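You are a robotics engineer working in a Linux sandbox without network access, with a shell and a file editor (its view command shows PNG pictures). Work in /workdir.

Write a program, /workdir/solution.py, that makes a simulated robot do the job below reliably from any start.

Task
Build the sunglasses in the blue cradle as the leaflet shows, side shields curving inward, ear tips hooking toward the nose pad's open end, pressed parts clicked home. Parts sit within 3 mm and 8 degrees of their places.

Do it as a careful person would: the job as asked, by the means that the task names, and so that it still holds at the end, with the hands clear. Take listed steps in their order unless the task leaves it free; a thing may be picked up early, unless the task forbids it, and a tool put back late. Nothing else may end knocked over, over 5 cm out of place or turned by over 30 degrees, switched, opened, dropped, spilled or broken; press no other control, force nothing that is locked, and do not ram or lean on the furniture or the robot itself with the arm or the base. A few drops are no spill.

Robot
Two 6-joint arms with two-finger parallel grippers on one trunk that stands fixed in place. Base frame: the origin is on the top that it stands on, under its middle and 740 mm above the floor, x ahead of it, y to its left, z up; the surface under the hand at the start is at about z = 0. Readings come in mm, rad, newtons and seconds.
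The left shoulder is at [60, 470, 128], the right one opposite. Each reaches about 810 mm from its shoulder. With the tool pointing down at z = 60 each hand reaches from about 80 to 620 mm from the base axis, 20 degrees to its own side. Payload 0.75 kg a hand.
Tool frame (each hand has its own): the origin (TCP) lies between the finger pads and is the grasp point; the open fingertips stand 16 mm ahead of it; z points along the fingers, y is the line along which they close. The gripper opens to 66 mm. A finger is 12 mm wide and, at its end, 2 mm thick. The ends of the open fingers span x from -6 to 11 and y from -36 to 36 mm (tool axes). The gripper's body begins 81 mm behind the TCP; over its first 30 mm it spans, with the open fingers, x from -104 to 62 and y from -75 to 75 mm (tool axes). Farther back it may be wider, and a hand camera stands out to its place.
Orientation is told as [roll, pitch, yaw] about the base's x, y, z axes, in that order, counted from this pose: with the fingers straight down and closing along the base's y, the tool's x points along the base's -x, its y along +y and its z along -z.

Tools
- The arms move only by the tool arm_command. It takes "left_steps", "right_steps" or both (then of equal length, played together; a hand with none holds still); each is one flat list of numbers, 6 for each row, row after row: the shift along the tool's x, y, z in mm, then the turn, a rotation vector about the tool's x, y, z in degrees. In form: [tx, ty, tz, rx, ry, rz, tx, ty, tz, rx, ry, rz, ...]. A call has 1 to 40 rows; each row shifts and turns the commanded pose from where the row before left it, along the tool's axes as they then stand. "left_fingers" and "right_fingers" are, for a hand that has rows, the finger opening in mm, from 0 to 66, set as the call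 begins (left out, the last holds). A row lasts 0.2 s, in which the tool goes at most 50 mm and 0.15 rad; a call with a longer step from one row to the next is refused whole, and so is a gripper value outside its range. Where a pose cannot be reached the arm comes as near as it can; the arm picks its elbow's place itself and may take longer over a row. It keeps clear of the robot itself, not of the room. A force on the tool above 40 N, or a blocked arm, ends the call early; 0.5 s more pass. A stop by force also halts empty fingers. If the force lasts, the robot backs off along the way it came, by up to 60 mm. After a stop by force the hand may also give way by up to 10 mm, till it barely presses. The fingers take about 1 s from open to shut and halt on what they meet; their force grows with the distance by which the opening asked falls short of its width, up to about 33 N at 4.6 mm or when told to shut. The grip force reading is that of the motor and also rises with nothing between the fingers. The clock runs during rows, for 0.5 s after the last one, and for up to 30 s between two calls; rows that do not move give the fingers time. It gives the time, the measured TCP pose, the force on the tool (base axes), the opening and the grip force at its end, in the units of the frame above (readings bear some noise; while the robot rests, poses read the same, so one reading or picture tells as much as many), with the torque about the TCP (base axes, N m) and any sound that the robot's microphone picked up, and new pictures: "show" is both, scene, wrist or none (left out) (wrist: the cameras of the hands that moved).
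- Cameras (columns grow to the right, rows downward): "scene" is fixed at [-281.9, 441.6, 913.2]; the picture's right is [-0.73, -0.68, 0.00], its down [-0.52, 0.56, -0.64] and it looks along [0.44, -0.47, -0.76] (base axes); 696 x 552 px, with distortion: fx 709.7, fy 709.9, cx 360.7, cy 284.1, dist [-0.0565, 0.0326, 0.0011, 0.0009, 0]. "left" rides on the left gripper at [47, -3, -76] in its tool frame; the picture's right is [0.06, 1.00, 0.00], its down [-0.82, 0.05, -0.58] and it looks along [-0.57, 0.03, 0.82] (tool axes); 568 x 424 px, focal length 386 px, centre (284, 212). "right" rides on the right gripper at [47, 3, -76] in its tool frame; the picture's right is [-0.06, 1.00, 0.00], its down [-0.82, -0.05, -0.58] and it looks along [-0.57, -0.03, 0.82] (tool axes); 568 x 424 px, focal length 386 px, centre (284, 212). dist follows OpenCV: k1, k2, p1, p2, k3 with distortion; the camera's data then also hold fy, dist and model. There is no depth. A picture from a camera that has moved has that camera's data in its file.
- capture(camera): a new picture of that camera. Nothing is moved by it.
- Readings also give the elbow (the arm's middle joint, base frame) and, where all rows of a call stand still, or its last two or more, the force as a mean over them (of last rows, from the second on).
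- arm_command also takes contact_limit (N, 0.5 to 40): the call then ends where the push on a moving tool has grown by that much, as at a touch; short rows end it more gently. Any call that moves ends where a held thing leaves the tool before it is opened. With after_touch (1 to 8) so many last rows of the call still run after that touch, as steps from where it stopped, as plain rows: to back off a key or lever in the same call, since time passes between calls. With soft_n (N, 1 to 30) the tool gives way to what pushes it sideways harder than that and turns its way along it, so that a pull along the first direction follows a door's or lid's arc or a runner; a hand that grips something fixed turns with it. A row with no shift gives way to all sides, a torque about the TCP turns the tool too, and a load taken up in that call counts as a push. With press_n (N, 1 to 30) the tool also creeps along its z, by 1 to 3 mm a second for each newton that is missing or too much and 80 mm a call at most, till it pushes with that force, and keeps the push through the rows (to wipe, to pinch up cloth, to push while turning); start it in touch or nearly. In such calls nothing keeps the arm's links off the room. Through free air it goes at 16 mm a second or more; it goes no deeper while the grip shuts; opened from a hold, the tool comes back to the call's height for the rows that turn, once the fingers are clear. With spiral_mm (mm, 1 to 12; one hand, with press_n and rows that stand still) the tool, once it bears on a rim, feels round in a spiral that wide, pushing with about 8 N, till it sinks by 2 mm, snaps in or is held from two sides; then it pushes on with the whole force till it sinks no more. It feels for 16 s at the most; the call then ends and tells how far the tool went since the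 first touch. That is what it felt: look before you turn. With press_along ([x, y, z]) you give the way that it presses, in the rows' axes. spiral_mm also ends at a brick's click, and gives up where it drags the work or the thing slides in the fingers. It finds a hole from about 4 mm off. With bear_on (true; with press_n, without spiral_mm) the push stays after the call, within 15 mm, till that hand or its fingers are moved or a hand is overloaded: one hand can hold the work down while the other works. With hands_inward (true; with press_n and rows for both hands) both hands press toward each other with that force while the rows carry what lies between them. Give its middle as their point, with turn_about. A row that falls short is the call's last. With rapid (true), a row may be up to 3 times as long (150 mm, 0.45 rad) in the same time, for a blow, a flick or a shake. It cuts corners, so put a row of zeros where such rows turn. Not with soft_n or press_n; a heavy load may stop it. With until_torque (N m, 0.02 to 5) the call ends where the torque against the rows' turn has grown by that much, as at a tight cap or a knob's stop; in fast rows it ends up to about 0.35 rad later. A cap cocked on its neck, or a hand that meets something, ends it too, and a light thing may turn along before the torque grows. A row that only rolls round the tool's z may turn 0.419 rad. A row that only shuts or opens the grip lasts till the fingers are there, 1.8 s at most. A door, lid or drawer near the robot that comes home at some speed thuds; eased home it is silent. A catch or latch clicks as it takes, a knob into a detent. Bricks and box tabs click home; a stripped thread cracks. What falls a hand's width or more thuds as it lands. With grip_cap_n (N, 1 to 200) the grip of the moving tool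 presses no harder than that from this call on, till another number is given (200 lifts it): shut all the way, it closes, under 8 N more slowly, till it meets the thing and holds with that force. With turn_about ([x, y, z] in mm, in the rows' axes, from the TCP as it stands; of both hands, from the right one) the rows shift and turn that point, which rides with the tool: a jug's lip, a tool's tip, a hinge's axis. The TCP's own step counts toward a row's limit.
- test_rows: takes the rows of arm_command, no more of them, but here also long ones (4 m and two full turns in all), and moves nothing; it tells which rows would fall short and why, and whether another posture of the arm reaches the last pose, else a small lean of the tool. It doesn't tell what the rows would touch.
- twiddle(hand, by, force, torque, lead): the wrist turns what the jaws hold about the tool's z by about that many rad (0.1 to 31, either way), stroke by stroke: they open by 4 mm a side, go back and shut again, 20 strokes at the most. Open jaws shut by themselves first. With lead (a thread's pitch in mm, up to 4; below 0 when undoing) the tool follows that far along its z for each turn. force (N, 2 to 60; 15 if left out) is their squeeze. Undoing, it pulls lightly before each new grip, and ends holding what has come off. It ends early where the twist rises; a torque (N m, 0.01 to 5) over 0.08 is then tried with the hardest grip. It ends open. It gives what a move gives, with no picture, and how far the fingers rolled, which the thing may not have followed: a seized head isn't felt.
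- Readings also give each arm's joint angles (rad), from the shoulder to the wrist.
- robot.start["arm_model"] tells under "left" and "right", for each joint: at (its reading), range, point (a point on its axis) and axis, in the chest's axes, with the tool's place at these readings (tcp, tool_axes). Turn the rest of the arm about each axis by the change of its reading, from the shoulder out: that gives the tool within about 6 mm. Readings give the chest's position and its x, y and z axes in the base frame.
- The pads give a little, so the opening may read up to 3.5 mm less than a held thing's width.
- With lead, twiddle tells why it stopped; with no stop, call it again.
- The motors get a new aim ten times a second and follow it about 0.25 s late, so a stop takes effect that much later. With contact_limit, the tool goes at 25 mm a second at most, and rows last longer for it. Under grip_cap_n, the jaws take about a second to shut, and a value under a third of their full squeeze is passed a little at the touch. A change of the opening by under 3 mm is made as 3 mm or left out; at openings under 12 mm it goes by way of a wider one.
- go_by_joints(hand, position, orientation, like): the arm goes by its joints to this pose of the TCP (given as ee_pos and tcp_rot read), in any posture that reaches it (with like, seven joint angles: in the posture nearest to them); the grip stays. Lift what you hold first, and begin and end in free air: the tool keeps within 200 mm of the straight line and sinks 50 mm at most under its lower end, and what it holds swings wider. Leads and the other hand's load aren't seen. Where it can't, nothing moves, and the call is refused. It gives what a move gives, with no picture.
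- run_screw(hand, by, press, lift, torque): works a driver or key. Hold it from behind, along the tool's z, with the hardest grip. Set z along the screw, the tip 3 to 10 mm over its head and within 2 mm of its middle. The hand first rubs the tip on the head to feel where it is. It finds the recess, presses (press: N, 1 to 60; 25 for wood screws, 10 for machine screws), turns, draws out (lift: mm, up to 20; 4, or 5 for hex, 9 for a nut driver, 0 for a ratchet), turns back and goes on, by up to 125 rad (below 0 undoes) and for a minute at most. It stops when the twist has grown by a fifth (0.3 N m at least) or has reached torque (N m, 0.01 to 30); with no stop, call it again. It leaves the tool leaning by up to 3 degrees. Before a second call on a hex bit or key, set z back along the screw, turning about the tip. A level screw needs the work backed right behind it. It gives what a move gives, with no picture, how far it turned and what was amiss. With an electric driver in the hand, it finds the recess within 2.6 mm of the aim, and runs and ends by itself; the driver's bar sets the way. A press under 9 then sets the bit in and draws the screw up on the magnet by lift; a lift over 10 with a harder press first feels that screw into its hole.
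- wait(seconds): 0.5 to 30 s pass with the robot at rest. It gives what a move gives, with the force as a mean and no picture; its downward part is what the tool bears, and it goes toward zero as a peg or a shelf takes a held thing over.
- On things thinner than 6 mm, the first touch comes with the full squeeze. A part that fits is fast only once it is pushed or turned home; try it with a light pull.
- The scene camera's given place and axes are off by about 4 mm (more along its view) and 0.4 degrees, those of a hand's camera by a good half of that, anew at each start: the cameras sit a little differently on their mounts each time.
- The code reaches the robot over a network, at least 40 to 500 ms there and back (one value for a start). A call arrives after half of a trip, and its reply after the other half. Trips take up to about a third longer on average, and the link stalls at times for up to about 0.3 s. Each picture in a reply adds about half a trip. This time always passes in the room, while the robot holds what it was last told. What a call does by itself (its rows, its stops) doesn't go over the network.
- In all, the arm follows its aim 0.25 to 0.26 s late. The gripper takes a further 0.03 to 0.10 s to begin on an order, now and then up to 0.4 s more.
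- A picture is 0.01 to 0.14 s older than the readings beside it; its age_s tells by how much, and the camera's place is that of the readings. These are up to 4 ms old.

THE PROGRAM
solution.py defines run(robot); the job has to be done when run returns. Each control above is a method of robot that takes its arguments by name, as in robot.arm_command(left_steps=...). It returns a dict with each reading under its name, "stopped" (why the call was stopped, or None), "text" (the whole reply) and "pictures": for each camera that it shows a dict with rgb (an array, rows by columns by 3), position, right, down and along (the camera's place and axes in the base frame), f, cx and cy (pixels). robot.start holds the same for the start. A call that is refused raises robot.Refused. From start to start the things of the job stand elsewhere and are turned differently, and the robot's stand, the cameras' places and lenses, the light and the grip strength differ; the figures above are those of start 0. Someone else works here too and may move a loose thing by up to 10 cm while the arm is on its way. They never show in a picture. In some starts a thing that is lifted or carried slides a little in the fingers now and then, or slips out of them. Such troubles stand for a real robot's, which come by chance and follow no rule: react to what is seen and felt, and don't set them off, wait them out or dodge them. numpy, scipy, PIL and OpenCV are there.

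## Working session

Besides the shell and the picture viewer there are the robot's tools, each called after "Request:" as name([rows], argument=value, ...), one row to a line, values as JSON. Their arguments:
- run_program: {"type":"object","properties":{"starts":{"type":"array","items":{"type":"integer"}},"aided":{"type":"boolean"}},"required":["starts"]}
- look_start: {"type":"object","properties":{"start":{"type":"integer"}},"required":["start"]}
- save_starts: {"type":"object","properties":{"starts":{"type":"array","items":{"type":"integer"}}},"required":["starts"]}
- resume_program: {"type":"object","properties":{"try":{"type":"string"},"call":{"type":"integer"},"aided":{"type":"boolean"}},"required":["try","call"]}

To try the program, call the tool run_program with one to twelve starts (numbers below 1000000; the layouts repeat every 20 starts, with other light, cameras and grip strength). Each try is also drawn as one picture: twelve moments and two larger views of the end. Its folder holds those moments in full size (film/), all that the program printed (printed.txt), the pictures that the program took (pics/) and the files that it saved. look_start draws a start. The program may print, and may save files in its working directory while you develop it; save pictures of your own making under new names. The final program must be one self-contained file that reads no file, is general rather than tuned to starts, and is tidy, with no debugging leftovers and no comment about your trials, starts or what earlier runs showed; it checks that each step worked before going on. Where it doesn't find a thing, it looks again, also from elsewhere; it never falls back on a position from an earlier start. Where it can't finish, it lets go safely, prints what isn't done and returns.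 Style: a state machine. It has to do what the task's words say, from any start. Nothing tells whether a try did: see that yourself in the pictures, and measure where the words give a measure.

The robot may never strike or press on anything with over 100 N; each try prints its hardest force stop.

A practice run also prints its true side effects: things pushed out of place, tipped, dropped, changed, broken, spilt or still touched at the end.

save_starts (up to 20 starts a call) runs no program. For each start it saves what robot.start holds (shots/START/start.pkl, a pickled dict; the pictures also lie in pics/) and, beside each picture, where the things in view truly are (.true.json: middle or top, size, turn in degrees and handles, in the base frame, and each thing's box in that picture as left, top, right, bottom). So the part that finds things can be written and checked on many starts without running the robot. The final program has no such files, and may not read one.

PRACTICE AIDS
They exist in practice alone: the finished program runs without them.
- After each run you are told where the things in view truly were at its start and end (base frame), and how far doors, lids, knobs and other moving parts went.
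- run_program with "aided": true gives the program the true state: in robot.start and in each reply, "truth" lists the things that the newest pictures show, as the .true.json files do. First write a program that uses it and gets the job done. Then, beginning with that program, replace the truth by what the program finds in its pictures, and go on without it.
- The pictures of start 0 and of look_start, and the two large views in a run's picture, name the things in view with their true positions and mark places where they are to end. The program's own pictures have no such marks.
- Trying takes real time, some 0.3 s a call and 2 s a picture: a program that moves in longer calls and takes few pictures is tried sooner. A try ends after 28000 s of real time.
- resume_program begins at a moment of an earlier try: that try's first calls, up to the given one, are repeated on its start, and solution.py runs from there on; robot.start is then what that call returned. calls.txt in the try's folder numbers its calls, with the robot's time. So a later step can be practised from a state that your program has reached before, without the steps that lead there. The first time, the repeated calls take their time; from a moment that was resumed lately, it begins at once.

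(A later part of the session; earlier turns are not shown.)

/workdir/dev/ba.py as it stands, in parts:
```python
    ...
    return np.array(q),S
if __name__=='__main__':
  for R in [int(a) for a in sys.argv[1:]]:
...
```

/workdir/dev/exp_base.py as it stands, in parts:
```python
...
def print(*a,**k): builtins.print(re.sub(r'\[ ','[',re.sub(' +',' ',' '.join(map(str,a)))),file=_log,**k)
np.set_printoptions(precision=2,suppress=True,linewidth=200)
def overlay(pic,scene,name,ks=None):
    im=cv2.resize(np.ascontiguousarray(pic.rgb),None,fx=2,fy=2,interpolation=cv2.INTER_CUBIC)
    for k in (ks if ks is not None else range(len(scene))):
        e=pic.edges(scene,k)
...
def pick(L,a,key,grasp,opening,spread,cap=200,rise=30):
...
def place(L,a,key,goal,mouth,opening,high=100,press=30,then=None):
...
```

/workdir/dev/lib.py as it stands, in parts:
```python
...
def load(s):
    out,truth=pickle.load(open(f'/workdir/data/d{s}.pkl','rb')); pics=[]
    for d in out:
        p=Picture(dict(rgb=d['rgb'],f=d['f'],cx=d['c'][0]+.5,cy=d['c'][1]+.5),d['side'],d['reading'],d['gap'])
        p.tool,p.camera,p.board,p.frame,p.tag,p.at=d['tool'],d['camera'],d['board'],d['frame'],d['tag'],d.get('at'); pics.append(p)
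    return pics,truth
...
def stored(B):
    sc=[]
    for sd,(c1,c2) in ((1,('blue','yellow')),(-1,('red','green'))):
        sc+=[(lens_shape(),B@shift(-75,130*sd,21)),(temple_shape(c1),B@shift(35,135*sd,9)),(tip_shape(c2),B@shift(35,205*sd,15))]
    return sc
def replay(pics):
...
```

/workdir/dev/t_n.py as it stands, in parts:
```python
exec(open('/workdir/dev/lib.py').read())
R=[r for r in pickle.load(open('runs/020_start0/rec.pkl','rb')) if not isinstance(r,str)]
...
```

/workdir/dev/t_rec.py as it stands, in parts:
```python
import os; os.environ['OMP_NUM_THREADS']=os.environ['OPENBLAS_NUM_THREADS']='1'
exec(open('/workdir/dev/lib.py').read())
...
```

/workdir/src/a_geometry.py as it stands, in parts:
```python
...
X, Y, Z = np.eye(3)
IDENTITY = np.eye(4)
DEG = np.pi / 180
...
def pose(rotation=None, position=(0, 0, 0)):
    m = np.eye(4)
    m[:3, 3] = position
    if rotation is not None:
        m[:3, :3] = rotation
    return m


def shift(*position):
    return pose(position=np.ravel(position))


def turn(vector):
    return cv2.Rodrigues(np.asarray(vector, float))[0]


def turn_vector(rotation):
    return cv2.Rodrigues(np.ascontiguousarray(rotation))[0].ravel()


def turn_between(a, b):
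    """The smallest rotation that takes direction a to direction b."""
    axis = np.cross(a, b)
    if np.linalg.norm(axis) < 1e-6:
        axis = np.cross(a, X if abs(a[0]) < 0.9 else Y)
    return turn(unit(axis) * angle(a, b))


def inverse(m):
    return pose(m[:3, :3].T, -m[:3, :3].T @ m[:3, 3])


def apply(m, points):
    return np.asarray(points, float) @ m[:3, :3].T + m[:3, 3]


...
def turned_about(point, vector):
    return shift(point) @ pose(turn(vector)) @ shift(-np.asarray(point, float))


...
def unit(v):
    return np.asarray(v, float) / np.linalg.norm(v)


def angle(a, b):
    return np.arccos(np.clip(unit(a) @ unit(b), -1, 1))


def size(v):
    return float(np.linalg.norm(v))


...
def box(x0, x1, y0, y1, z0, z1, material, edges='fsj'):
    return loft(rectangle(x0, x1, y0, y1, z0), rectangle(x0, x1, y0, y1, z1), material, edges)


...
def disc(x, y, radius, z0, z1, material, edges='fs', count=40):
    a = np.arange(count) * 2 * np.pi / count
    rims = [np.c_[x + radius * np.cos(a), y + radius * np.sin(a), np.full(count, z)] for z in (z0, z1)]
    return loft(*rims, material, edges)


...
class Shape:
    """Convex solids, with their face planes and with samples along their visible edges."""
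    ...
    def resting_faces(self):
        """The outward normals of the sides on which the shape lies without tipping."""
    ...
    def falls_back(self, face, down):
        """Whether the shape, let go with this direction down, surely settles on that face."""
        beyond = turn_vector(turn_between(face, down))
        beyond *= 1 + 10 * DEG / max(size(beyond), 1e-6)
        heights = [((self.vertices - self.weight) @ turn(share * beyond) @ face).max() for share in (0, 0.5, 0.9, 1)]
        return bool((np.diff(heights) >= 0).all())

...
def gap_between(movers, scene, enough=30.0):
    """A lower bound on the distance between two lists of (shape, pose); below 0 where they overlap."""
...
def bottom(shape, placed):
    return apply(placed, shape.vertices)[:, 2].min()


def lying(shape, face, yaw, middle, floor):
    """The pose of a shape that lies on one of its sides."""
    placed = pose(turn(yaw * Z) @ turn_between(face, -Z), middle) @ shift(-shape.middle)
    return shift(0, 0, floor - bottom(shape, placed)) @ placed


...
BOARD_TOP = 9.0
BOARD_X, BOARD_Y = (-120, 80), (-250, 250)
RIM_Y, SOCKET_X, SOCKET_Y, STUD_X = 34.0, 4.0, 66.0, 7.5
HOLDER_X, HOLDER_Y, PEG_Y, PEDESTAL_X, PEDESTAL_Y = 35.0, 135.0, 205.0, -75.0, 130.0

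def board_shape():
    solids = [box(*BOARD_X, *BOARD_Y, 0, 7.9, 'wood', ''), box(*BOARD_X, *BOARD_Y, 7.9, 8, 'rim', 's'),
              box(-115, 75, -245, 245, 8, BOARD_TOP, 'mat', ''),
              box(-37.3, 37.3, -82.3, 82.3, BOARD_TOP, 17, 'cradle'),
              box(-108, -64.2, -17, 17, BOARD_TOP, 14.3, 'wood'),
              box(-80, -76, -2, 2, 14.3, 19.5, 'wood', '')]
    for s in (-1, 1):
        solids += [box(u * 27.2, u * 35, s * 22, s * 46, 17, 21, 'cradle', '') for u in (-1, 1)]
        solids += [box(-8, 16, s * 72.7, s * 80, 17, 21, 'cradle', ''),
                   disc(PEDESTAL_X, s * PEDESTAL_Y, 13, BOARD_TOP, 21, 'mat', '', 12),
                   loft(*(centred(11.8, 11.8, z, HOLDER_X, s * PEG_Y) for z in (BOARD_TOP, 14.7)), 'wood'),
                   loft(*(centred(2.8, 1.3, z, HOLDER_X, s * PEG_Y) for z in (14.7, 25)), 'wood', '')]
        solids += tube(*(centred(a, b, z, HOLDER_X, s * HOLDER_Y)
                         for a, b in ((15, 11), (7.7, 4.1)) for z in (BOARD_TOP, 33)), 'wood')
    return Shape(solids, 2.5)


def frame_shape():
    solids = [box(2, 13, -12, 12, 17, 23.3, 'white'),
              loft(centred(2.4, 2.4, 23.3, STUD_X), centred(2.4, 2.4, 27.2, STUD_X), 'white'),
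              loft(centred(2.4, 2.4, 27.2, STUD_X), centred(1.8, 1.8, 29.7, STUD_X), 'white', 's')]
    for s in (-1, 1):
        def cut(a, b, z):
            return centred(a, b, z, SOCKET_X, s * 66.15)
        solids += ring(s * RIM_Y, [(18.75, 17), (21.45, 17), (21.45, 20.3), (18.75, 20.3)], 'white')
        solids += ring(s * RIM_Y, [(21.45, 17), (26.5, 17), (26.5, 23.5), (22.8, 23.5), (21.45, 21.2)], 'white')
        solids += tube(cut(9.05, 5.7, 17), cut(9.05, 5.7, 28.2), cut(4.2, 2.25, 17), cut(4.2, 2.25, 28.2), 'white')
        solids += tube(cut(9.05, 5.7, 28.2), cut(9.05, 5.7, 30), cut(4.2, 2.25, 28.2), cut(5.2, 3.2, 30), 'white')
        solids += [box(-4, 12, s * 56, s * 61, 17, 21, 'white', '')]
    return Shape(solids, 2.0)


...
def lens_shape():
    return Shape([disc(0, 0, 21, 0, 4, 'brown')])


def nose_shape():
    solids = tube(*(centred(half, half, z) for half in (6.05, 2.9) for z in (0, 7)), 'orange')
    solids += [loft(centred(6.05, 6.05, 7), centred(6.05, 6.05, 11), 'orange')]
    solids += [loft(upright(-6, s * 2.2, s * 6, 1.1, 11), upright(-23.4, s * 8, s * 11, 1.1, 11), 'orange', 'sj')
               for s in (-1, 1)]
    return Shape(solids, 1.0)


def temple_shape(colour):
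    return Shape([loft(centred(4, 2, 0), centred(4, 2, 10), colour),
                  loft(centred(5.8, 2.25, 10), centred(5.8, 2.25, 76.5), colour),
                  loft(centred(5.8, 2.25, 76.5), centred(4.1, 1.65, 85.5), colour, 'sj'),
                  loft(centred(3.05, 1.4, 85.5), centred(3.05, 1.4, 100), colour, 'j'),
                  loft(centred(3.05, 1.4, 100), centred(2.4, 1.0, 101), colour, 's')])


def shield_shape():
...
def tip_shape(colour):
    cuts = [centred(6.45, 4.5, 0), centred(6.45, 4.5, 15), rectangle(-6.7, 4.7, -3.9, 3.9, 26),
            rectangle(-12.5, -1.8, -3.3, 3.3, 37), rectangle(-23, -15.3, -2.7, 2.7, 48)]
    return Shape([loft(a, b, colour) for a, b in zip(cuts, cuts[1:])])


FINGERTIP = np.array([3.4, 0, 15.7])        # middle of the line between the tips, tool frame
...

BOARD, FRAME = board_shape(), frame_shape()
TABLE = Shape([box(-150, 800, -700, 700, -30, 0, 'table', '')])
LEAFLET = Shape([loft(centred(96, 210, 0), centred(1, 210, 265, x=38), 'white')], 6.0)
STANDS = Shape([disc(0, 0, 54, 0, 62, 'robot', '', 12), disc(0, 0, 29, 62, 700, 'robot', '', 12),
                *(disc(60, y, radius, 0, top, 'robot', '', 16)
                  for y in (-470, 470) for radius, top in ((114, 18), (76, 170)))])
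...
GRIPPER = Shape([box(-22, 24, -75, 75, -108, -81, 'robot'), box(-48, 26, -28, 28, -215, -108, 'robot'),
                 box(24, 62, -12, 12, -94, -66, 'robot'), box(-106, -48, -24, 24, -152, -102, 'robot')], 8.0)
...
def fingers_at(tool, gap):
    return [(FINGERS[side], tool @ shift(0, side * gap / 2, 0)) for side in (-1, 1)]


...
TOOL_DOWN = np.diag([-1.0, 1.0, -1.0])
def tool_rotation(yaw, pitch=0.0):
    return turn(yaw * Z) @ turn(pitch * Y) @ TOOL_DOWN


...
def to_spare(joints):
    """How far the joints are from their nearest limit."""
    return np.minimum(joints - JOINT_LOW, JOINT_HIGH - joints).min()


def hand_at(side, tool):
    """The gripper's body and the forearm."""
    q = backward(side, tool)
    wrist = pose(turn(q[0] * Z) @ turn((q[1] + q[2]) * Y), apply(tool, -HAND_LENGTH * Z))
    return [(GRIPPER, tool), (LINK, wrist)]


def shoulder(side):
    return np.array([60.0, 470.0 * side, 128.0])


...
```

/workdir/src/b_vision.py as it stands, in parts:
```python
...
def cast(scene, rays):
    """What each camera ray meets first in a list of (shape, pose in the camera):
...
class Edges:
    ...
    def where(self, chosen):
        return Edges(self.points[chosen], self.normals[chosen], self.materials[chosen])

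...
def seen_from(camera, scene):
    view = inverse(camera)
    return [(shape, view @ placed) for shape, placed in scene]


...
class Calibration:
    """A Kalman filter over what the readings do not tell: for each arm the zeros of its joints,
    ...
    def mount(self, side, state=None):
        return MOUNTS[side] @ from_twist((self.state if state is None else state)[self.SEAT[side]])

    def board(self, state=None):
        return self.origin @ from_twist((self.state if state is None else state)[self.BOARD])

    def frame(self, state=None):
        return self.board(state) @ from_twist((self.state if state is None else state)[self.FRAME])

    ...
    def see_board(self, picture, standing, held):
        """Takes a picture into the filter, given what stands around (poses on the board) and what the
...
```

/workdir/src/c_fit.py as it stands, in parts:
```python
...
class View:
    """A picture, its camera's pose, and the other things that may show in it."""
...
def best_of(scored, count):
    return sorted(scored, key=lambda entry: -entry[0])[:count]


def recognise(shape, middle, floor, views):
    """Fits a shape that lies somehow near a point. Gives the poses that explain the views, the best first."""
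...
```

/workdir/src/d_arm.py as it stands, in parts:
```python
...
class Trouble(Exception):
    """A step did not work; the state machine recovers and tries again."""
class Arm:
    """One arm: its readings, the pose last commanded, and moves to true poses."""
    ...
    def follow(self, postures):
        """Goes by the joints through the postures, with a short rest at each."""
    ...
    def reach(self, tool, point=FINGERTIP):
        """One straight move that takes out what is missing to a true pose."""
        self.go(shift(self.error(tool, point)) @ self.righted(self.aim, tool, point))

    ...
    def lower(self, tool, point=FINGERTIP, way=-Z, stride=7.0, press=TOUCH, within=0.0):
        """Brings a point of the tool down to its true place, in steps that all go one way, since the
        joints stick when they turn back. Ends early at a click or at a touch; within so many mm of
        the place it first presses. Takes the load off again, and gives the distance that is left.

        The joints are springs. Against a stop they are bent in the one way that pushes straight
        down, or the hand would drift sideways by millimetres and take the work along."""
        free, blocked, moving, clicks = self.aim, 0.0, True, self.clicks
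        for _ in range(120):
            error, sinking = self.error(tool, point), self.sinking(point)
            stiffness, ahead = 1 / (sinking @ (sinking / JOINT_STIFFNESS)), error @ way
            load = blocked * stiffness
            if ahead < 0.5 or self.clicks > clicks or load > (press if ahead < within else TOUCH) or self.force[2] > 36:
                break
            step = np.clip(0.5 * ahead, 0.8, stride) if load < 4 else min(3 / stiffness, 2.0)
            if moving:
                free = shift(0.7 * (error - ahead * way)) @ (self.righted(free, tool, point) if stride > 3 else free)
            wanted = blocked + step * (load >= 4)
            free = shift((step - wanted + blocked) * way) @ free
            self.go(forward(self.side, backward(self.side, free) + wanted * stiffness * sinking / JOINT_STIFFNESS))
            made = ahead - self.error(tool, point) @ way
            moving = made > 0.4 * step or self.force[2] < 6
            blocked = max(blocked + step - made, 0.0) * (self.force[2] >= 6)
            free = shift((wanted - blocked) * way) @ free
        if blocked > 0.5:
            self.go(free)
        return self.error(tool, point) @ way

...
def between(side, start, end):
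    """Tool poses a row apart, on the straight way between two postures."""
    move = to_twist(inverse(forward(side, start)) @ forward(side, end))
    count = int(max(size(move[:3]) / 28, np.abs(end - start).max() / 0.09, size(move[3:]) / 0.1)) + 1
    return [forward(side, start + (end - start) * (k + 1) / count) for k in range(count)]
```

```bash
cd /workdir && python3 - <<'EOF'
s=open('src/d_arm.py').read()
s=s.replace("""            blocked = max(blocked + step - made, 0.0) * (self.force[2] >= 6)
""","""            blocked = max(blocked + step - made, 0.0) * (self.force[2] >= 6) * (0.75 if made > 0.7 * step else 1)
""")
open('src/d_arm.py','w').write(s)
EOF
cat > src/e_plan.py <<'EOF'


# ---------------------------------------------------------------- the parts of the leaflet

@dataclass
class Pinch:
    """Two faces by which a part can be held: the middle between them, the line along which the fingers
    close, the width, and how far the fingertips may reach past the middle, the best first."""
    middle: tuple
    axis: np.ndarray
    width: float
    depths: tuple
    cost: float = 0.0


@dataclass
class Grasp:
    pinch: Pinch
    hand: np.ndarray            # the tool's pose in the part
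    cost: float = 0.0


@dataclass(eq=False)
class Kind:
    """A kind of part. It meets its mate lead mm above its place, and is seated by 'grip' (pressed
    while held), by 'fingertips' (let go, then pressed from above) or by its own 'weight'."""
    shape: Shape
    pinches: list
    lead: float
    seated_by: str
    symmetries: tuple = (IDENTITY,)
    squeeze: float = 200
    let_go: float = 0.0         # height above its place at which the fingers open

    @functools.cached_property
    def grasps(self):
        grasps = []
        for pinch, sense, swing in itertools.product(self.pinches, (1, -1), np.arange(0, 360, 10) * DEG):
            closing, along = sense * pinch.axis, turn(swing * pinch.axis) @ (X if pinch.axis[2] else -Z)
            for rank, depth in enumerate(pinch.depths):
                hand = pose(np.c_[np.cross(closing, along), closing, along], pinch.middle + depth * along)
                hand = hand @ shift(-FINGERTIP)
                if gap_between([(GRIPPER, hand), *fingers_at(hand, pinch.width + 1)], [(self.shape, IDENTITY)], 1) > 0:
                    grasps.append(Grasp(pinch, hand, pinch.cost + 0.7 * rank))
        return grasps


@dataclass(eq=False)
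class Part:
    name: str
    kind: Kind
    place: np.ndarray           # where it belongs, in the frame
    store: np.ndarray = None    # where the board has a holder for it
    mate: 'Part' = None         # the temple that it goes on
    carrier: object = None      # gives the pose of what it rides on; None while it is not found
    local: np.ndarray = None
    clicked: bool = False
    done: bool = False
    troubles: int = 0

    @property
    def placed(self):
        return self.carrier() @ self.local

    def ride(self, carrier, placed):
        self.carrier, self.local = carrier, inverse(carrier()) @ placed


HALF_TURN = pose(turn(np.pi * Z))


def leaflet_parts():
    """The parts in the leaflet's order. The nose pad's legs and the tips' hooks point along -x."""
    lens = Kind(lens_shape(), [Pinch((0, 0, 2), turn(k * np.pi / 4 * Z) @ X, 42, (1.7, 0.8)) for k in range(4)],
                3.0, 'fingertips', let_go=3.0,
                symmetries=tuple(turned_about(2 * Z, flip * X) @ pose(turn(k * np.pi / 2 * Z))
                                 for flip in (0, np.pi) for k in range(4)))
    nose = Kind(nose_shape(), [Pinch((0, 0, 6.5), Y, 12.1, (2.5, 1)), Pinch((0, 0, 5.5), Z, 11, (3, 1.5), 1)],
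                5.7, 'fingertips', squeeze=8)
    shield = Kind(shield_shape(), [Pinch((0, 0, 15), Y, 11.1, (5, 2)), Pinch((0, 10.9, 4.4), X, 49, (5, 3, 1), 1),
                                   Pinch((0, -3.5, 11), X, 18.5, (1.5, 0), 2), Pinch((0, 0, 11), Z, 22, (2, 0), 1)],
                  91.0, 'weight')
    parts = [Part(f'{name} lens', lens, shift(0, side * RIM_Y, 21), shift(PEDESTAL_X, side * PEDESTAL_Y, 21))
             for name, side in (('left', 1), ('right', -1))]
    parts.append(Part('nose pad', nose, shift(STUD_X, 0, 24)))
    temples, shields, tips = [], [], []
    for name, side, colour, tip_colour in (('left', 1, 'red', 'yellow'), ('right', -1, 'blue', 'green')):
        def at(height):
            return shift(SOCKET_X, side * SOCKET_Y, height)
        temple = Kind(temple_shape(colour), [Pinch((0, 0, 42), X, 11.8, (6, 2)), Pinch((0, 0, 42), Y, 4.6, (6, 3), 1)],
                      10.0, 'grip', (IDENTITY, HALF_TURN))
        tip = Kind(tip_shape(tip_colour), [Pinch((0, 0, 10), Y, 9, (3, 1)), Pinch((0, 0, 8), X, 12.9, (3, 1), 1)],
                   14.5, 'grip')
        temples.append(Part(f'{colour} temple', temple, at(20), shift(HOLDER_X, -side * HOLDER_Y, BOARD_TOP)))
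        shields.append(Part(f'{name} shield', shield, at(30) @ (HALF_TURN if side > 0 else IDENTITY), mate=temples[-1]))
        tips.append(Part(f'{tip_colour} ear tip', tip, at(106.5), shift(HOLDER_X, side * PEG_Y, 15), temples[-1]))
    return parts + temples + shields + tips


# ---------------------------------------------------------------- the room, and plans in it

CLEAR = 22.0        # mm kept from all things on the way between two places
STEEPEST = 56 * DEG


def way_in(tool):
    """The most nearly downward direction that keeps a thing between the open fingers."""
    return unit(tool[2, 1] * tool[:3, 1] - Z)


def tilt(tool):
    return np.arccos(np.clip(-tool[2, 2], -1, 1))


@dataclass
class Plan:
    """How to take a part from one pose to another: to its place, or to where it can be gripped anew."""
    arm: Arm
    grasp: Grasp
    target: np.ndarray
    symmetry: np.ndarray        # None if the target is not the part's place
    cost: float


class World:
    """Where things are, and what the arms can do among them."""

    def __init__(self, robot):
        self.calibration = Calibration()
        self.board, self.frame = self.calibration.board, self.calibration.frame
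        self.arms = [Arm(robot, name, self.calibration) for name in ('left', 'right')]
        self.parts = leaflet_parts()
        self.furniture = [(TABLE, IDENTITY), (STANDS, IDENTITY)]
        self.board_found = False

    def held(self, arm):
        return [(part.kind.shape, part.local) for part in self.parts if part.carrier == arm.tool]

    def around(self, arm, without=None):
        """Everything but the board, the frame, and this arm with what it holds."""
        other = self.arms[arm is self.arms[0]]
        return [*self.furniture, *hand_at(other.side, other.tool()), *fingers_at(other.tool(), other.gap),
                *((part.kind.shape, part.placed) for part in self.parts
                  if part.carrier not in (None, arm.tool) and part is not without)]

    def scene(self, arm, without=None):
        return [(BOARD, self.board()), (FRAME, self.frame())] * self.board_found + self.around(arm, without)

    def look(self, arm):
        picture = arm.picture()
        self.calibration.see_board(picture, seen_from(self.board(), self.around(arm)), self.held(arm))
        return picture

    def view(self, picture, without=None):
        arm, camera = self.arms[picture.side < 0], self.board() @ picture.camera
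        fingers = fingers_at(camera @ inverse(self.calibration.mount(arm.side)), picture.gap)
        held = [(part.kind.shape, part.placed) for part in self.parts if part.carrier == arm.tool and part is not without]
        return View(picture, camera, self.scene(arm, without) + fingers + held)

    def floor(self, point):
        """The height of the fixed thing under a point."""
        fixed = [(BOARD, self.board()), (FRAME, self.frame()), (TABLE, IDENTITY)]
        return max(500 - cast(seen_from(pose(TOOL_DOWN, (*point[:2], 500)), fixed), Z[None])[0][0], 0)

    def strain(self, arm, tool):
        """The cost of a tool pose to an arm; infinite where it is out of reach."""
        joints = self.calibration.joints(arm.side, tool)
        spare = to_spare(joints)
        if spare < 0.04:
            return np.inf
        return 0.08 / spare + (size(tool[:2, 3] - shoulder(arm.side)[:2]) / 500) ** 3 + 0.1 * joints[5] ** 2

    def room(self, arm, tool, opening, scene, held=(), enough=CLEAR + 3):
        """The gap that a hand leaves to a scene. The gripper's body is known less well than its fingers."""
        tips = gap_between(fingers_at(tool, opening) + seen_from(inverse(tool), held), scene, enough)
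        return gap_between(hand_at(arm.side, tool), scene, tips + 5) - 5

    def headroom(self, arm, tool, opening, scene, held=(), way=-Z):
        """How far back along its way in a hand is clear of all things; None if it cannot get there."""
        for height in range(30, 170, 10):
            raised = shift(-height * way) @ tool
            if np.isinf(self.strain(arm, raised)):
                break
            if self.room(arm, raised, opening, scene, held) >= CLEAR:
                return height
        return None

    def access(self, arm, part, placed, grasp):
        """The cost of coming to a part, or leaving it, with open fingers, and the best opening for that."""
        tool, scene = placed @ grasp.hand, self.scene(arm, part)
        best, way = (np.inf, None), way_in(tool)
        if self.room(arm, tool, grasp.pinch.width, scene, enough=2) < 0.7:
            return best
        scene.append((part.kind.shape, placed))
        for slack in (16, 11, 7):
            opening, least = min(grasp.pinch.width + slack, 66), 6.0
            for height in (0, 8, 20, 40, 70):
                wanted = min(1 + height / 12, 3)
                least = min(least, self.room(arm, shift(-height * way) @ tool, opening, scene, enough=6) + 1 - wanted)
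                if least < 0.7:
                    break
            if least >= 0.7 and 3 / least < best[0]:
                best = 3 / least, opening
            if least > (slack - 5) / 2 - 2:
                break
        return best if best[1] and self.headroom(arm, tool, best[1], scene, way=way) else (np.inf, None)

    def cheapest(self, part, placed, plans, then=lambda plan: True):
        """The best of some plans that leaves room for the hand. placed is None for a part that is held."""
        best, picks = None, {}
        for plan in sorted(plans, key=lambda plan: plan.cost):
            if best and (plan.cost > best.cost - 2 or len(picks) > 25):
                break
            key = plan.arm.side, id(plan.grasp)
            if key not in picks:
                picks[key] = 1 if placed is None else self.access(plan.arm, part, placed, plan.grasp)[0]
            if np.isfinite(picks[key]):
                plan.cost += picks[key] + self.access(plan.arm, part, plan.target, plan.grasp)[0]
                if plan.cost < (best.cost if best else np.inf) and then(plan):
                    best = plan
        return best

    def picks(self, part, placed):
        """The arms and grasps that can reach a part at a pose, with their costs."""
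        for grasp in part.kind.grasps:
            tool = placed @ grasp.hand
            if tilt(tool) < STEEPEST and abs(tool[2, 1]) < 0.7:
                for arm in self.arms:
                    cost = grasp.cost + self.strain(arm, tool) + (tilt(tool) / 0.6) ** 2
                    if np.isfinite(cost):
                        yield arm, grasp, cost

    def plan_fitting(self, part, placed, picks):
        """The best plan that takes a part straight to its place."""
        plans, kind = [], part.kind
        for (arm, grasp, cost), symmetry in itertools.product(picks, kind.symmetries):
            target = self.frame() @ shift(0, 0, kind.let_go) @ part.place @ symmetry
            tool = target @ grasp.hand
            if tilt(tool) < STEEPEST and abs(tool[2, 1]) < 0.3:
                strains = [self.strain(arm, shift(0, 0, height) @ tool) for height in (0, kind.lead + 40)]
                cost += max(strains) + (tilt(tool) / 0.5) ** 2 + 3 * (symmetry is not kind.symmetries[0])
                plans.append(Plan(arm, grasp, target, symmetry, cost))
        return self.cheapest(part, placed, [plan for plan in plans if np.isfinite(plan.cost)])

    def free_spots(self, part):
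        """A few points of the mat, well apart, with the most room for a part and the fingers."""
        probe = Shape([disc(0, 0, 1, 1, 80, 'mat', '', 4)])
        scene = [(HOLDERS, self.board()), *(thing for thing in self.around(self.arms[0], part) if thing[0] is not TABLE)]
        margin = min(part.kind.shape.radius, 30)
        grid = itertools.product(np.arange(BOARD_X[0] + margin + 5, BOARD_X[1] - margin, 10), range(-210, 211, 10))
        points = [apply(self.board(), (x, y, BOARD_TOP)) for x, y in grid]
        spots = []
        for room, point in best_of([(gap_between([(probe, shift(p))], scene, 45), p) for p in points], len(points)):
            if room > margin + 4 and all(size(point - other) > 70 for _, other in spots):
                spots.append((room, point))
        return spots[:6]

    def plan_resting(self, part, placed, picks, more):
        """The best plan that sets a part down so that it can go to its place after so many more."""
        shape, plans, spots = part.kind.shape, [], self.free_spots(part)
        faces_left = [k for k, count in enumerate(regrips(part.kind)) if count <= more]
        for (arm, grasp, cost), k in itertools.product(picks, faces_left):
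            face = shape.resting_faces[k]
            for down, lean in stances(shape, face, grasp)[:1]:
                for (room, spot), yaw in itertools.product(spots, range(0, 360, 30)):
                    settled = lying(shape, face, yaw * DEG, spot, spot[2])
                    target = settled @ turned_about(shape.middle, turn_vector(turn_between(down, face)))
                    target = shift(0, 0, spot[2] - bottom(shape, target)) @ target
                    plan = Plan(arm, grasp, target, None, cost + lean + 30 / room + self.strain(arm, target @ grasp.hand))
                    plan.cost += size(spot[:2] - (self.frame() @ part.place)[:2, 3]) / 300
                    if np.isfinite(plan.cost):
                        plan.outcome = (k, yaw, tuple(spot)), settled
                        plans.append(plan)
        outcomes = {}

        def leads_on(plan):
            key, settled = plan.outcome
            if key not in outcomes and len(outcomes) < 40:
                outcomes[key] = more > 0 or self.plan_fitting(part, settled, self.picks(part, settled))
            return outcomes.get(key)
        return self.cheapest(part, placed, plans, leads_on)

    def plan(self, part, placed, picks):
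        picks = list(picks)
        plan = self.plan_fitting(part, placed, picks)
        for more in range(3):
            plan = plan or self.plan_resting(part, placed, picks, more)
        return plan

    def travel(self, arm, tool):
        """Takes a hand to a pose by a way that is clear of all things."""
        scene, held, opening = self.scene(arm), self.held(arm), arm.gap
        ends = [arm.tool(), tool]
        margin = min(CLEAR, *(self.room(arm, end, opening, scene, held) for end in ends)) - 3
        random, level = np.random.default_rng(0), max(end[2, 3] for end in ends)
        for attempt in range(150):
            lift, stray = 25 * (attempt % 8), 8 * (attempt // 8)
            vias = [shift(*random.normal(0, stray, 2), level + lift - end[2, 3]) @ end for end in ends] * (attempt > 0)
            postures = [self.calibration.joints(arm.side, via) for via in (ends[0], *vias, tool)]
            steps = (step for a, b in zip(postures, postures[1:]) for step in between(arm.side, a, b))
            if min(map(to_spare, postures[1:])) > 0.02 and all(
                    self.room(arm, self.calibration.tool(arm.side, step), opening, scene, held) >= margin for step in steps):
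                return arm.follow(postures[1:])
        raise Trouble('there is no clear way for the hand')


def stances(shape, face, grasp):
    """The ways to let a part go so that it settles on a face: which direction of it is then down,
    and the cost, the best first."""
    closing, along, ways = grasp.hand[:3, 1], grasp.hand[:3, 2], []
    for lean in np.array([0, 12, -12, 24, -24]) * DEG:
        down = turn(lean * closing) @ face
        if angle(down, along) < 50 * DEG and abs(down @ closing) < 0.3 and shape.falls_back(face, down):
            ways.append((down, (angle(down, along) / 0.6) ** 2 + (lean / 0.3) ** 2))
    return sorted(ways, key=lambda way: way[1])


@functools.cache
def regrips(kind):
    """For each face that a part rests on, how often it must be set down before it can go to its place."""
    shape = kind.shape
    fitting = [any(angle(grasp.hand[:3, 2], -symmetry[2, :3]) < 50 * DEG and abs(grasp.hand[:3, 1] @ symmetry[2, :3]) < 0.3
                   for symmetry in kind.symmetries) for grasp in kind.grasps]
    lifts = np.array([[angle(face, grasp.hand[:3, 2]) < 50 * DEG for grasp in kind.grasps] for face in shape.resting_faces])
    rests = np.array([[bool(stances(shape, face, grasp)) for grasp in kind.grasps] for face in shape.resting_faces])
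    counts = np.where((lifts & fitting).any(1), 0, 9)
    for count in (1, 2):
        counts[(counts > count) & (lifts & rests[counts < count].any(0)).any(1)] = count
    return counts
EOF
python3 - <<'EOF'
s=open('/workdir/src/a_geometry.py').read()
old=s[s.index('def board_shape():'):s.index('def frame_shape')]
new='''def holder_solids():
    """What stands on the board's mat: the cradle and the holders of the parts."""
    solids = [box(-37.3, 37.3, -82.3, 82.3, BOARD_TOP, 17, 'cradle'),
              box(-108, -64.2, -17, 17, BOARD_TOP, 14.3, 'wood'),
              box(-80, -76, -2, 2, 14.3, 19.5, 'wood', '')]
'''+old[old.index('    for s in (-1, 1):'):].replace('    return Shape(solids, 2.5)','''    return solids


def board_shape():
    return Shape([box(*BOARD_X, *BOARD_Y, 0, 7.9, 'wood', ''), box(*BOARD_X, *BOARD_Y, 7.9, 8, 'rim', 's'),
                  box(-115, 75, -245, 245, 8, BOARD_TOP, 'mat', ''), *holder_solids()], 2.5)''')
s=s.replace(old,new).replace("BOARD, FRAME = board_shape(), frame_shape()","BOARD, HOLDERS, FRAME = board_shape(), Shape(holder_solids()), frame_shape()")
open('/workdir/src/a_geometry.py','w').write(s)
EOF
cat > dev/t_plan.py <<'EOF'
import os; os.environ['OMP_NUM_THREADS']=os.environ['OPENBLAS_NUM_THREADS']='1'
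exec(open('/workdir/dev/lib.py').read())
class R:
    def __init__(s,n): s.start=pickle.load(open(f'/workdir/shots/{n}/start.pkl','rb'))
def build(n):
    pics,truth=load(n); W=World(R(n)); y0=np.mean([t['centre'][1] for t in truth if 'lens' in t['name']]); W.calibration.origin=shift(195,y0,0); W.board_found=True
    for a in W.arms: a.reading=pose(tool_rotation(0),(260,400*a.side,230))
    lf=[t for t in truth if 'leaflet' in t['name']][0]; W.furniture.append((LEAFLET,pose(turn((lf['yaw']+90)*DEG*Z),(*lf['centre'][:2],0))))
    for p in W.parts:
        if p.store is not None: p.carrier,p.local=W.board,p.store
    L=pickle.load(open('/workdir/data/loose.pkl','rb'))[n]
    sh=sorted([m for k,m in L if k=='shield'],key=lambda m:-m[1,3])
    for p,m in zip([p for p in W.parts if 'shield' in p.name],sh): p.carrier,p.local=W.board,m
    p=W.parts[2]; p.carrier,p.local=W.board,[m for k,m in L if k=='nose'][0]
    return W
def show(W,p,pl,dt):
    a,b=p.placed@pl.grasp.hand,pl.target@pl.grasp.hand
    return f"{p.name}:{pl.arm.name[0]} {'xyz'[np.abs(pl.grasp.pinch.axis).argmax()]}{pl.grasp.pinch.width:.0f} t{tilt(a)/DEG:.0f}>{tilt(b)/DEG:.0f} c{pl.cost:.0f}"+(f" [{dt:.0f}s]" if dt>1.5 else '')+('' if pl.symmetry is not None else f" REST tilt {angle(pl.target[:3,2],Z)/DEG:.0f}")+(' SYM' if pl.symmetry is not None and pl.symmetry is not p.kind.symmetries[0] else '')
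if __name__=='__main__':
  for n in eval(sys.argv[1]):
    W=build(n); out=[]
    for p in W.parts:
        for k in range(4):
            t0=time.time(); pl=W.plan(p,p.placed,W.picks(p,p.placed))
            if not pl: out.append(p.name+':NONE'); break
            out.append(show(W,p,pl,time.time()-t0))
            if pl.symmetry is not None: break
            p.ride(W.board,pl.outcome[1])
        p.carrier,p.local=W.frame,p.place
    print(n,' | '.join(out).replace('left ','l').replace('right ','r').replace(' temple','').replace(' ear tip','').replace(' pad',''),flush=True)
EOF
cat > dev/mk_loose.py <<'EOF'
import os; os.environ['OMP_NUM_THREADS']=os.environ['OPENBLAS_NUM_THREADS']='1'
exec(open('/workdir/dev/lib.py').read().replace('/src/','/src_old/'))
out={}
for s in range(20):
    pics,truth=load(s); replay(pics); y0=np.mean([t['centre'][1] for t in truth if 'lens' in t['name']]); out[s]=[]
    close=[p for p in pics if p.at is not None]
    for p,q in zip(close[::2],close[1::2]):
        t=min(truth,key=lambda t:size(t['centre']-p.at)); sh=shield_shape() if 'shield' in t['name'] else nose_shape()
        views=[View(x,inverse(x.board)@x.camera,[(a,inverse(x.board)@b) for a,b in [(BOARD,x.board),(FRAME,x.frame),(TABLE,np.eye(4)),(STANDS,np.eye(4)),*fingers_at(x.tool,x.gap),*stored(x.board)]]) for x in (p,q)]
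        c=p.at-[195,y0,0]; floor=9 if (-120<c[0]<80 and abs(c[1])<250) else 0
        out[s].append(('shield' if 'shield' in t['name'] else 'nose',recognise(sh,c,floor,views)[0][1]))
pickle.dump(out,open('/workdir/data/loose.pkl','wb'))
EOF
time python3 dev/mk_loose.py; time python3 dev/t_plan.py "[0,2,6]"
```

```text
0 llens:l x42 t0>0 c4 | rlens:r x42 t0>0 c3 | nose:l y12 t2>0 c4 | red:r x12 t0>0 c3 | blue:l x12 t10>10 c4 | lshield:l y11 t10>10 c5 | rshield:r y11 t1>0 c4 | yellow:l y9 t0>0 c3 | green:r y9 t0>0 c3
2 llens:l x42 t0>0 c3 | rlens:r x42 t0>0 c4 | nose:r y12 t1>0 c4 | red:l x12 t10>10 c4 | blue:l x12 t0>0 c3 | lshield:l y11 t1>0 c3 | rshield:r x18 t47>46 c13 REST tilt 24 | rshield:r y11 t0>0 c4 | yellow:l y9 t0>0 c3 | green:r y9 t0>0 c3
6 llens:l x42 t0>0 c3 | rlens:r x42 t0>0 c3 | nose:l y12 t23>10 c5 | red:r x12 t10>10 c4 | blue:l x12 t0>0 c3 | lshield:l x49 t0>0 c5 [35s] REST tilt 90 | lshield:l x49 t0>0 c4 [29s] REST tilt 90 | lshield:l x49 t0>0 c4 [29s] REST tilt 90 | lshield:l x49 t0>0 c4 [29s] REST tilt 90 | rshield:r x49 t10>10 c5 [39s] REST tilt 90 | rshield:r z22 t0>0 c5 [56s] REST tilt 90 | rshield:r z22 t0>0 c5 [52s] REST tilt 90 | rshield:r z22 t0>0 c5 [52s] REST tilt 90 | yellow:l y9 t0>0 c3 | green:r y9 t0>0 c3
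real	2m2.061s
user	2m1.672s
sys	0m0.260s

real	5m26.084s
user	5m25.840s
sys	0m0.076s
```

```bash
cd /workdir && cat > /tmp/t.py <<'EOF'
import sys; sys.argv=['x','[]']
exec(open('/workdir/dev/t_plan.py').read())
W=build(6)
for p in W.parts[:5]: p.carrier,p.local=W.frame,p.place
p=W.parts[5]; print(p.local, regrips(p.kind),p.kind.shape.resting_faces)
for q in W.parts: print(q.name,len(q.kind.grasps),regrips(q.kind))
for arm,g,c in W.picks(p,p.placed):
    if g.pinch.width==49 and arm.side>0 and g.hand[2,2]<-.5:
        t=W.frame()@p.place; 
        print(g.hand[:3,2],g.hand[:3,1],g.cost,'%.1f'%c,W.access(arm,p,p.placed,g),W.strain(arm,t@g.hand),W.access(arm,p,t,g), W.room(arm,t@g.hand,49,W.scene(arm,p)))
EOF
python3 /tmp/t.py
```

```text
[[   0.64   -0.01   -0.77 -131.64]
 [  -0.77    0.     -0.64  235.7 ]
 [   0.01    1.     -0.01    5.71]
 [   0.      0.      0.      1.  ]] [0 0 1 1] [array([-0., -1., -0.]), array([ 0.,  0., -1.]), array([ 0., -0.,  1.]), array([0.  , 0.89, 0.46])]
left lens 576 [0 0]
right lens 576 [0 0]
nose pad 220 [1 0 2 2 2 9]
red temple 288 [9 0 0 0]
blue temple 288 [9 0 0 0]
left shield 420 [0 0 1 1]
right shield 420 [0 0 1 1]
yellow ear tip 252 [0 9 0 9 1]
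green ear tip 252 [0 9 0 9 1]
[ 0.   -0.87 -0.5 ] [1. 0. 0.] 1.0 2.1 (np.float64(2.0376022467717068), 60) inf (inf, None) -5.000000000005734
[ 0.   -0.87 -0.5 ] [1. 0. 0.] 1.7 2.8 (np.float64(0.9042203850697319), 60) inf (inf, None) -5.0000000000056115
[ 0.   -0.87 -0.5 ] [1. 0. 0.] 2.4 3.5 (0.75, 65) inf (inf, None) -5.000000000005489
[ 0.   -0.77 -0.64] [1. 0. 0.] 1.0 2.6 (np.float64(1.8464813329765266), 56) inf (inf, None) -5.000000000003381
[ 0.   -0.77 -0.64] [1. 0. 0.] 1.7 3.3 (np.float64(1.2301015622118827), 60) inf (inf, None) -5.000000000006907
[ 0.   -0.77 -0.64] [1. 0. 0.] 2.4 4.0 (np.float64(0.7766155124801497), 65) inf (inf, None) -5.00000000000675
[ 0.   -0.64 -0.77] [1. 0. 0.] 1.0 3.4 (inf, None) inf (inf, None) 1.659932899047206
[ 0.   -0.64 -0.77] [1. 0. 0.] 1.7 4.1 (inf, None) inf (inf, None) 0.3743576796741337
[ 0.   -0.64 -0.77] [1. 0. 0.] 2.4 4.8 (np.float64(1.6875107681867862), 65) inf (inf, None) -0.9112175396989386
[ 0.   -0.87 -0.5 ] [-1.  0.  0.] 1.0 3.1 (np.float64(2.0376022467717068), 60) inf (inf, None) -7.276095414736176
[ 0.   -0.87 -0.5 ] [-1.  0.  0.] 1.7 3.8 (np.float64(0.9042203850697339), 60) inf (inf, None) -7.010787394282687
[ 0.   -0.87 -0.5 ] [-1.  0.  0.] 2.4 4.5 (0.75, 65) inf (inf, None) -6.903979809793782
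[ 0.   -0.77 -0.64] [-1.  0.  0.] 1.0 4.0 (np.float64(1.8464813329765346), 56) inf (inf, None) -5.000000000008525
[ 0.   -0.77 -0.64] [-1.  0.  0.] 1.7 4.7 (np.float64(1.2301015622118898), 60) inf (inf, None) -5.000000000008682
[ 0.   -0.77 -0.64] [-1.  0.  0.] 2.4 5.4 (np.float64(0.7831099913010467), 65) inf (inf, None) -5.000000000008682
[ 0.   -0.64 -0.77] [-1.  0.  0.] 1.0 5.5 (np.float64(3.392965253902364), 56) 1.0934504101096016 (inf, None) -5.000000000005644
[ 0.   -0.64 -0.77] [-1.  0.  0.] 1.7 6.1 (np.float64(1.465511074839458), 65) 1.1221774659296406 (inf, None) -5.000000000005456
[ 0.   -0.64 -0.77] [-1.  0.  0.] 2.4 6.8 (np.float64(0.8993188768182847), 65) 1.1536884329691255 (inf, None) -5.000000000005269
```

```bash
cd /workdir && python3 - <<'EOF'
s=open('src/e_plan.py').read()
old=s[s.index('    def plan_resting('):s.index('    def travel(')]
new='''    def plan_resting(self, part, placed, picks):
        """The best plan that sets a part down where, and how, it is easier to take on from."""
        shape, plans, spots = part.kind.shape, [], self.free_spots(part)
        sides = [(face, effort) for face, effort in zip(shape.resting_faces, efforts(part.kind)) if effort < np.inf]
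        for (arm, grasp, cost), (face, effort) in itertools.product(picks, sides):
            down, trouble = stance(shape, face, grasp)
            for (room, spot), yaw in itertools.product(spots * bool(trouble < np.inf), np.arange(0, 360, 30) * DEG):
                settled = lying(shape, face, yaw, spot, spot[2])
                target = settled @ turned_about(shape.middle, turn_vector(turn_between(down, face)))
                target = shift(0, 0, spot[2] - bottom(shape, target)) @ target
                total = (cost + trouble + effort + 30 / room + self.strain(arm, target @ grasp.hand)
                         + size(spot[:2] - (self.frame() @ part.place)[:2, 3]) / 300)
                plans.append(Plan(arm, grasp, target, total, settled=settled, last=effort < REGRIP))
        tried = {}

        def leads_on(plan):
            known = tried.setdefault(plan.settled[2, :3].round(2).tobytes(), {})
            key = plan.settled.tobytes()
            if plan.last and key not in known and len(known) < 8:
                known[key] = self.plan_fitting(part, plan.settled, self.picks(part, plan.settled))
            return not plan.last or known.get(key)
        return self.cheapest(part, placed, plans, leads_on)

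    def plan(self, part, placed, picks):
        return self.plan_fitting(part, placed, picks) or self.plan_resting(part, placed, picks)

'''
s=s.replace(old,new)
old=s[s.index('def stances('):]
new='''def tilt_cost(down, grasp, sideways=0.3):
    """The cost of the tool's lean when this direction of the part is down."""
    lean = angle(down, grasp.hand[:3, 2])
    return (lean / 0.6) ** 2 if lean < STEEPEST and abs(down @ grasp.hand[:3, 1]) < sideways else np.inf


def stance(shape, face, grasp):
    """The best way to let a part go so that it settles on a face: its direction that is down, and the cost."""
    ways = [(face, np.inf)]
    for lean in np.array([0, 12, -12, 24, -24]) * DEG:
        down = turn(lean * grasp.hand[:3, 1]) @ face
        if tilt_cost(down, grasp) < np.inf and shape.falls_back(face, down):
            ways.append((down, tilt_cost(down, grasp) + (lean / 0.3) ** 2))
    return min(ways, key=lambda way: way[1])


@functools.cache
def efforts(kind):
    """For each face that a part rests on, the least cost of taking it to its place, regrips included."""
    sides, grasps = kind.shape.resting_faces, kind.grasps
    lift = np.array([[grasp.cost + tilt_cost(face, grasp, 0.7) for grasp in grasps] for face in sides])
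    rest = np.array([[stance(kind.shape, face, grasp)[1] for grasp in grasps] for face in sides])
    onward = np.array([min(tilt_cost(-symmetry[2, :3], grasp) for symmetry in kind.symmetries) for grasp in grasps])
    for _ in range(3):
        effort = (lift + onward).min(1)
        onward = np.minimum(onward, REGRIP + (rest + effort[:, None]).min(0))
    return effort
'''
s=s.replace(old,new)
old=s[s.index('    target: np.ndarray\n'):s.index('class World')]
s=s.replace(old,'''    target: np.ndarray
    cost: float
    symmetry: np.ndarray = None     # how the part is turned in its place
    settled: np.ndarray = None      # how it comes to lie, if it is set down
    last: bool = False              # whether it is meant to go to its place from there


''')
s=s.replace("STEEPEST = 56 * DEG\n","STEEPEST = 53 * DEG\nREGRIP = 12.0       # what setting a part down and gripping it anew counts for among the costs\n")
old=s[s.index('    def picks(self'):s.index('    def free_spots')]
new='''    def picks(self, part, placed):
        """The arms and grasps that can reach a part at a pose, with their costs."""
        leaning = [(grasp, grasp.cost + tilt_cost(-placed[2, :3], grasp, 0.7)) for grasp in part.kind.grasps]
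        picks = [(arm, grasp, cost + self.strain(arm, placed @ grasp.hand))
                 for grasp, cost in leaning if cost < np.inf for arm in self.arms]
        return [pick for pick in picks if pick[2] < np.inf]

    def plan_fitting(self, part, placed, picks):
        """The best plan that takes a part straight to its place."""
        plans, kind = [], part.kind
        for (arm, grasp, cost), symmetry in itertools.product(picks, kind.symmetries):
            target = self.frame() @ shift(0, 0, kind.let_go) @ part.place @ symmetry
            cost += 1.5 * tilt_cost(-target[2, :3], grasp) + 3 * (symmetry is not kind.symmetries[0])
            if cost < np.inf:
                cost += max(self.strain(arm, shift(0, 0, up) @ target @ grasp.hand) for up in (0, kind.lead + 40))
                plans.append(Plan(arm, grasp, target, cost, symmetry))
        return self.cheapest(part, placed, plans)

'''
s=s.replace(old,new)
s=s.replace("""            if best and (plan.cost > best.cost - 2 or len(picks) > 25):
""","""            if plan.cost == np.inf or best and plan.cost > best.cost - 2:
""")
s=s.replace('''def tilt(tool):
    return np.arccos(np.clip(-tool[2, 2], -1, 1))


''','')
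open('src/e_plan.py','w').write(s)
s=open('dev/t_plan.py').read()
s=s.replace("pl.outcome[1]","pl.settled").replace("def show(","def tilt(t): return angle(t[:3,2],-Z)\ndef show(")
open('dev/t_plan.py','w').write(s)
EOF
python3 - <<'EOF'
exec(open('/workdir/dev/lib.py').read())
for p in leaflet_parts()[1::2]+leaflet_parts()[2:3]:
    t0=time.time(); print(p.name,efforts(p.kind),time.time()-t0)
EOF
(timeout 500 python3 dev/t_plan.py "range(1,20,2)" > /tmp/a.txt &  timeout 500 python3 dev/t_plan.py "range(0,20,2)" > /tmp/b.txt; wait); cat /tmp/a.txt /tmp/b.txt | sort -n | sed 's/llens:. x42 t0>0 c[34] | //; s/rlens:. x42 t0>0 c[34] | //; s/ | yellow:l y9 t0>0 c[34]//; s/ | green:r y9 t0>0 c[34]//'
```

```text
right lens [0. 0.] 0.40575575828552246
red temple [4.47 3.47 3.35 4.47] 0.25522828102111816
left shield [ 4.47  0.   20.53 18.62] 0.44716668128967285
yellow ear tip [2.17 4.69 0.   4.69 4.15] 0.26447129249572754
nose pad [ 3.47  0.01 18.94 20.23 20.23 35.73] 0.29565882682800293
0 nose:l y12 t2>0 c4 | red:r x12 t0>0 c3 | blue:l x12 t10>10 c4 | lshield:l y11 t10>10 c5 | rshield:r y11 t1>0 c4
1 nose:l y12 t4>0 c4 | red:r x12 t0>0 c3 | blue:l x12 t10>10 c4 | lshield:l y11 t10>10 c4 | rshield:r y11 t0>0 c4
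2 nose:r y12 t1>0 c4 | red:l x12 t10>10 c4 | blue:l x12 t0>0 c3 | lshield:l y11 t1>0 c3 | rshield:r x18 t47>46 c13 [3s] REST tilt 24 | rshield:r y11 t0>0 c4
3 nose:l y12 t18>10 c5 | red:r x12 t0>0 c3 | blue:l x12 t10>10 c4 | lshield:l y11 t0>0 c4 | rshield:r x49 t20>20 c9 [5s] REST tilt 0 | rshield:r y11 t0>0 c3
4 nose:r y12 t2>0 c4 | red:r x12 t0>0 c3 | blue:l x12 t10>10 c4 | lshield:l y11 t1>0 c4 | rshield:r y11 t0>0 c3
5 nose:NONE | red:r x12 t0>0 c3 | blue:l x12 t10>10 c4 | lshield:l y11 t0>0 c3 | rshield:r y11 t0>0 c3
6 nose:l y12 t23>10 c5 | red:r x12 t10>10 c4 | blue:l x12 t0>0 c3 | lshield:l x49 t40>38 c10 [4s] REST tilt 12 | lshield:l y11 t0>0 c4 | rshield:r x49 t40>38 c28 [39s] REST tilt 168 | rshield:r y11 t0>0 c25 [12s] REST tilt 180 | rshield:r y11 t0>0 c25 [10s] REST tilt 180 | rshield:r y11 t0>0 c25 [9s] REST tilt 180
7 nose:l y12 t24>0 c5 | red:l x12 t10>10 c4 | blue:l x12 t0>0 c3 | lshield:l y11 t0>0 c3 | rshield:r y11 t1>0 c3
8 nose:l z11 t39>48 c16 [4s] REST tilt 90 | nose:l y12 t50>40 c9 | red:r x12 t0>0 c3 | blue:l x12 t10>10 c4 | lshield:l y11 t0>0 c3 | rshield:l y11 t30>18 c7 [4s] REST tilt 12 | rshield:r y11 t20>20 c6
9 nose:l y12 t8>10 c6 | red:r x12 t0>0 c3 | blue:l x12 t10>10 c4 | lshield:r x49 t21>46 c14 [50s] REST tilt 24 | lshield:r y11 t0>0 c4 | rshield:r y11 t16>10 c4
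10 nose:l y12 t1>0 c4 | red:r x12 t0>0 c3 | blue:l x12 t10>10 c4 | lshield:l y11 t0>0 c4 | rshield:r x49 t40>40 c13
11 nose:l y12 t37>40 c10 | red:r x12 t0>0 c3 | blue:l x12 t10>10 c4 | lshield:l y11 t0>0 c3 | rshield:r y11 t0>0 c3
12 nose:l y12 t18>20 c6 | red:r x12 t0>0 c3 | blue:l x12 t10>10 c4 | lshield:l y11 t1>0 c3 | rshield:r y11 t1>0 c3
13 nose:l y12 t4>0 c4 | red:r x12 t0>0 c3 | blue:l x12 t10>10 c4 | lshield:l y11 t1>0 c3 | rshield:r y11 t1>0 c4
14 nose:NONE | red:r x12 t0>0 c3 | blue:l x12 t10>10 c4 | lshield:l x18 t22>46 c11 [2s] REST tilt 24 | lshield:l y11 t0>0 c3 | rshield:r y11 t0>0 c3
15 nose:r y12 t18>20 c5 | red:r x12 t0>0 c3 | blue:l x12 t10>10 c4 | lshield:l y11 t0>0 c3 | rshield:r y11 t19>0 c3
16 nose:NONE | red:r x12 t0>0 c3 | blue:l x12 t10>10 c4 | lshield:r x49 t40>38 c10 [5s] REST tilt 12 | lshield:r y11 t0>0 c4 | rshield:r y11 t0>0 c3
17 nose:NONE | red:r x12 t10>10 c4 | blue:l x12 t0>0 c3 | lshield:l x49 t20>46 c9 [3s] REST tilt 24 | lshield:l y11 t0>0 c3 | rshield:l y11 t1>0 c4
18 nose:l y12 t40>0 c6 | red:r x12 t10>10 c4 | blue:l x12 t0>0 c3 | lshield:l y11 t2>0 c3 | rshield:r y11 t16>0 c5
19 nose:NONE | red:l x12 t10>10 c4 | blue:l x12 t0>0 c3 | lshield:NONE | rshield:r y11 t20>20 c6
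```

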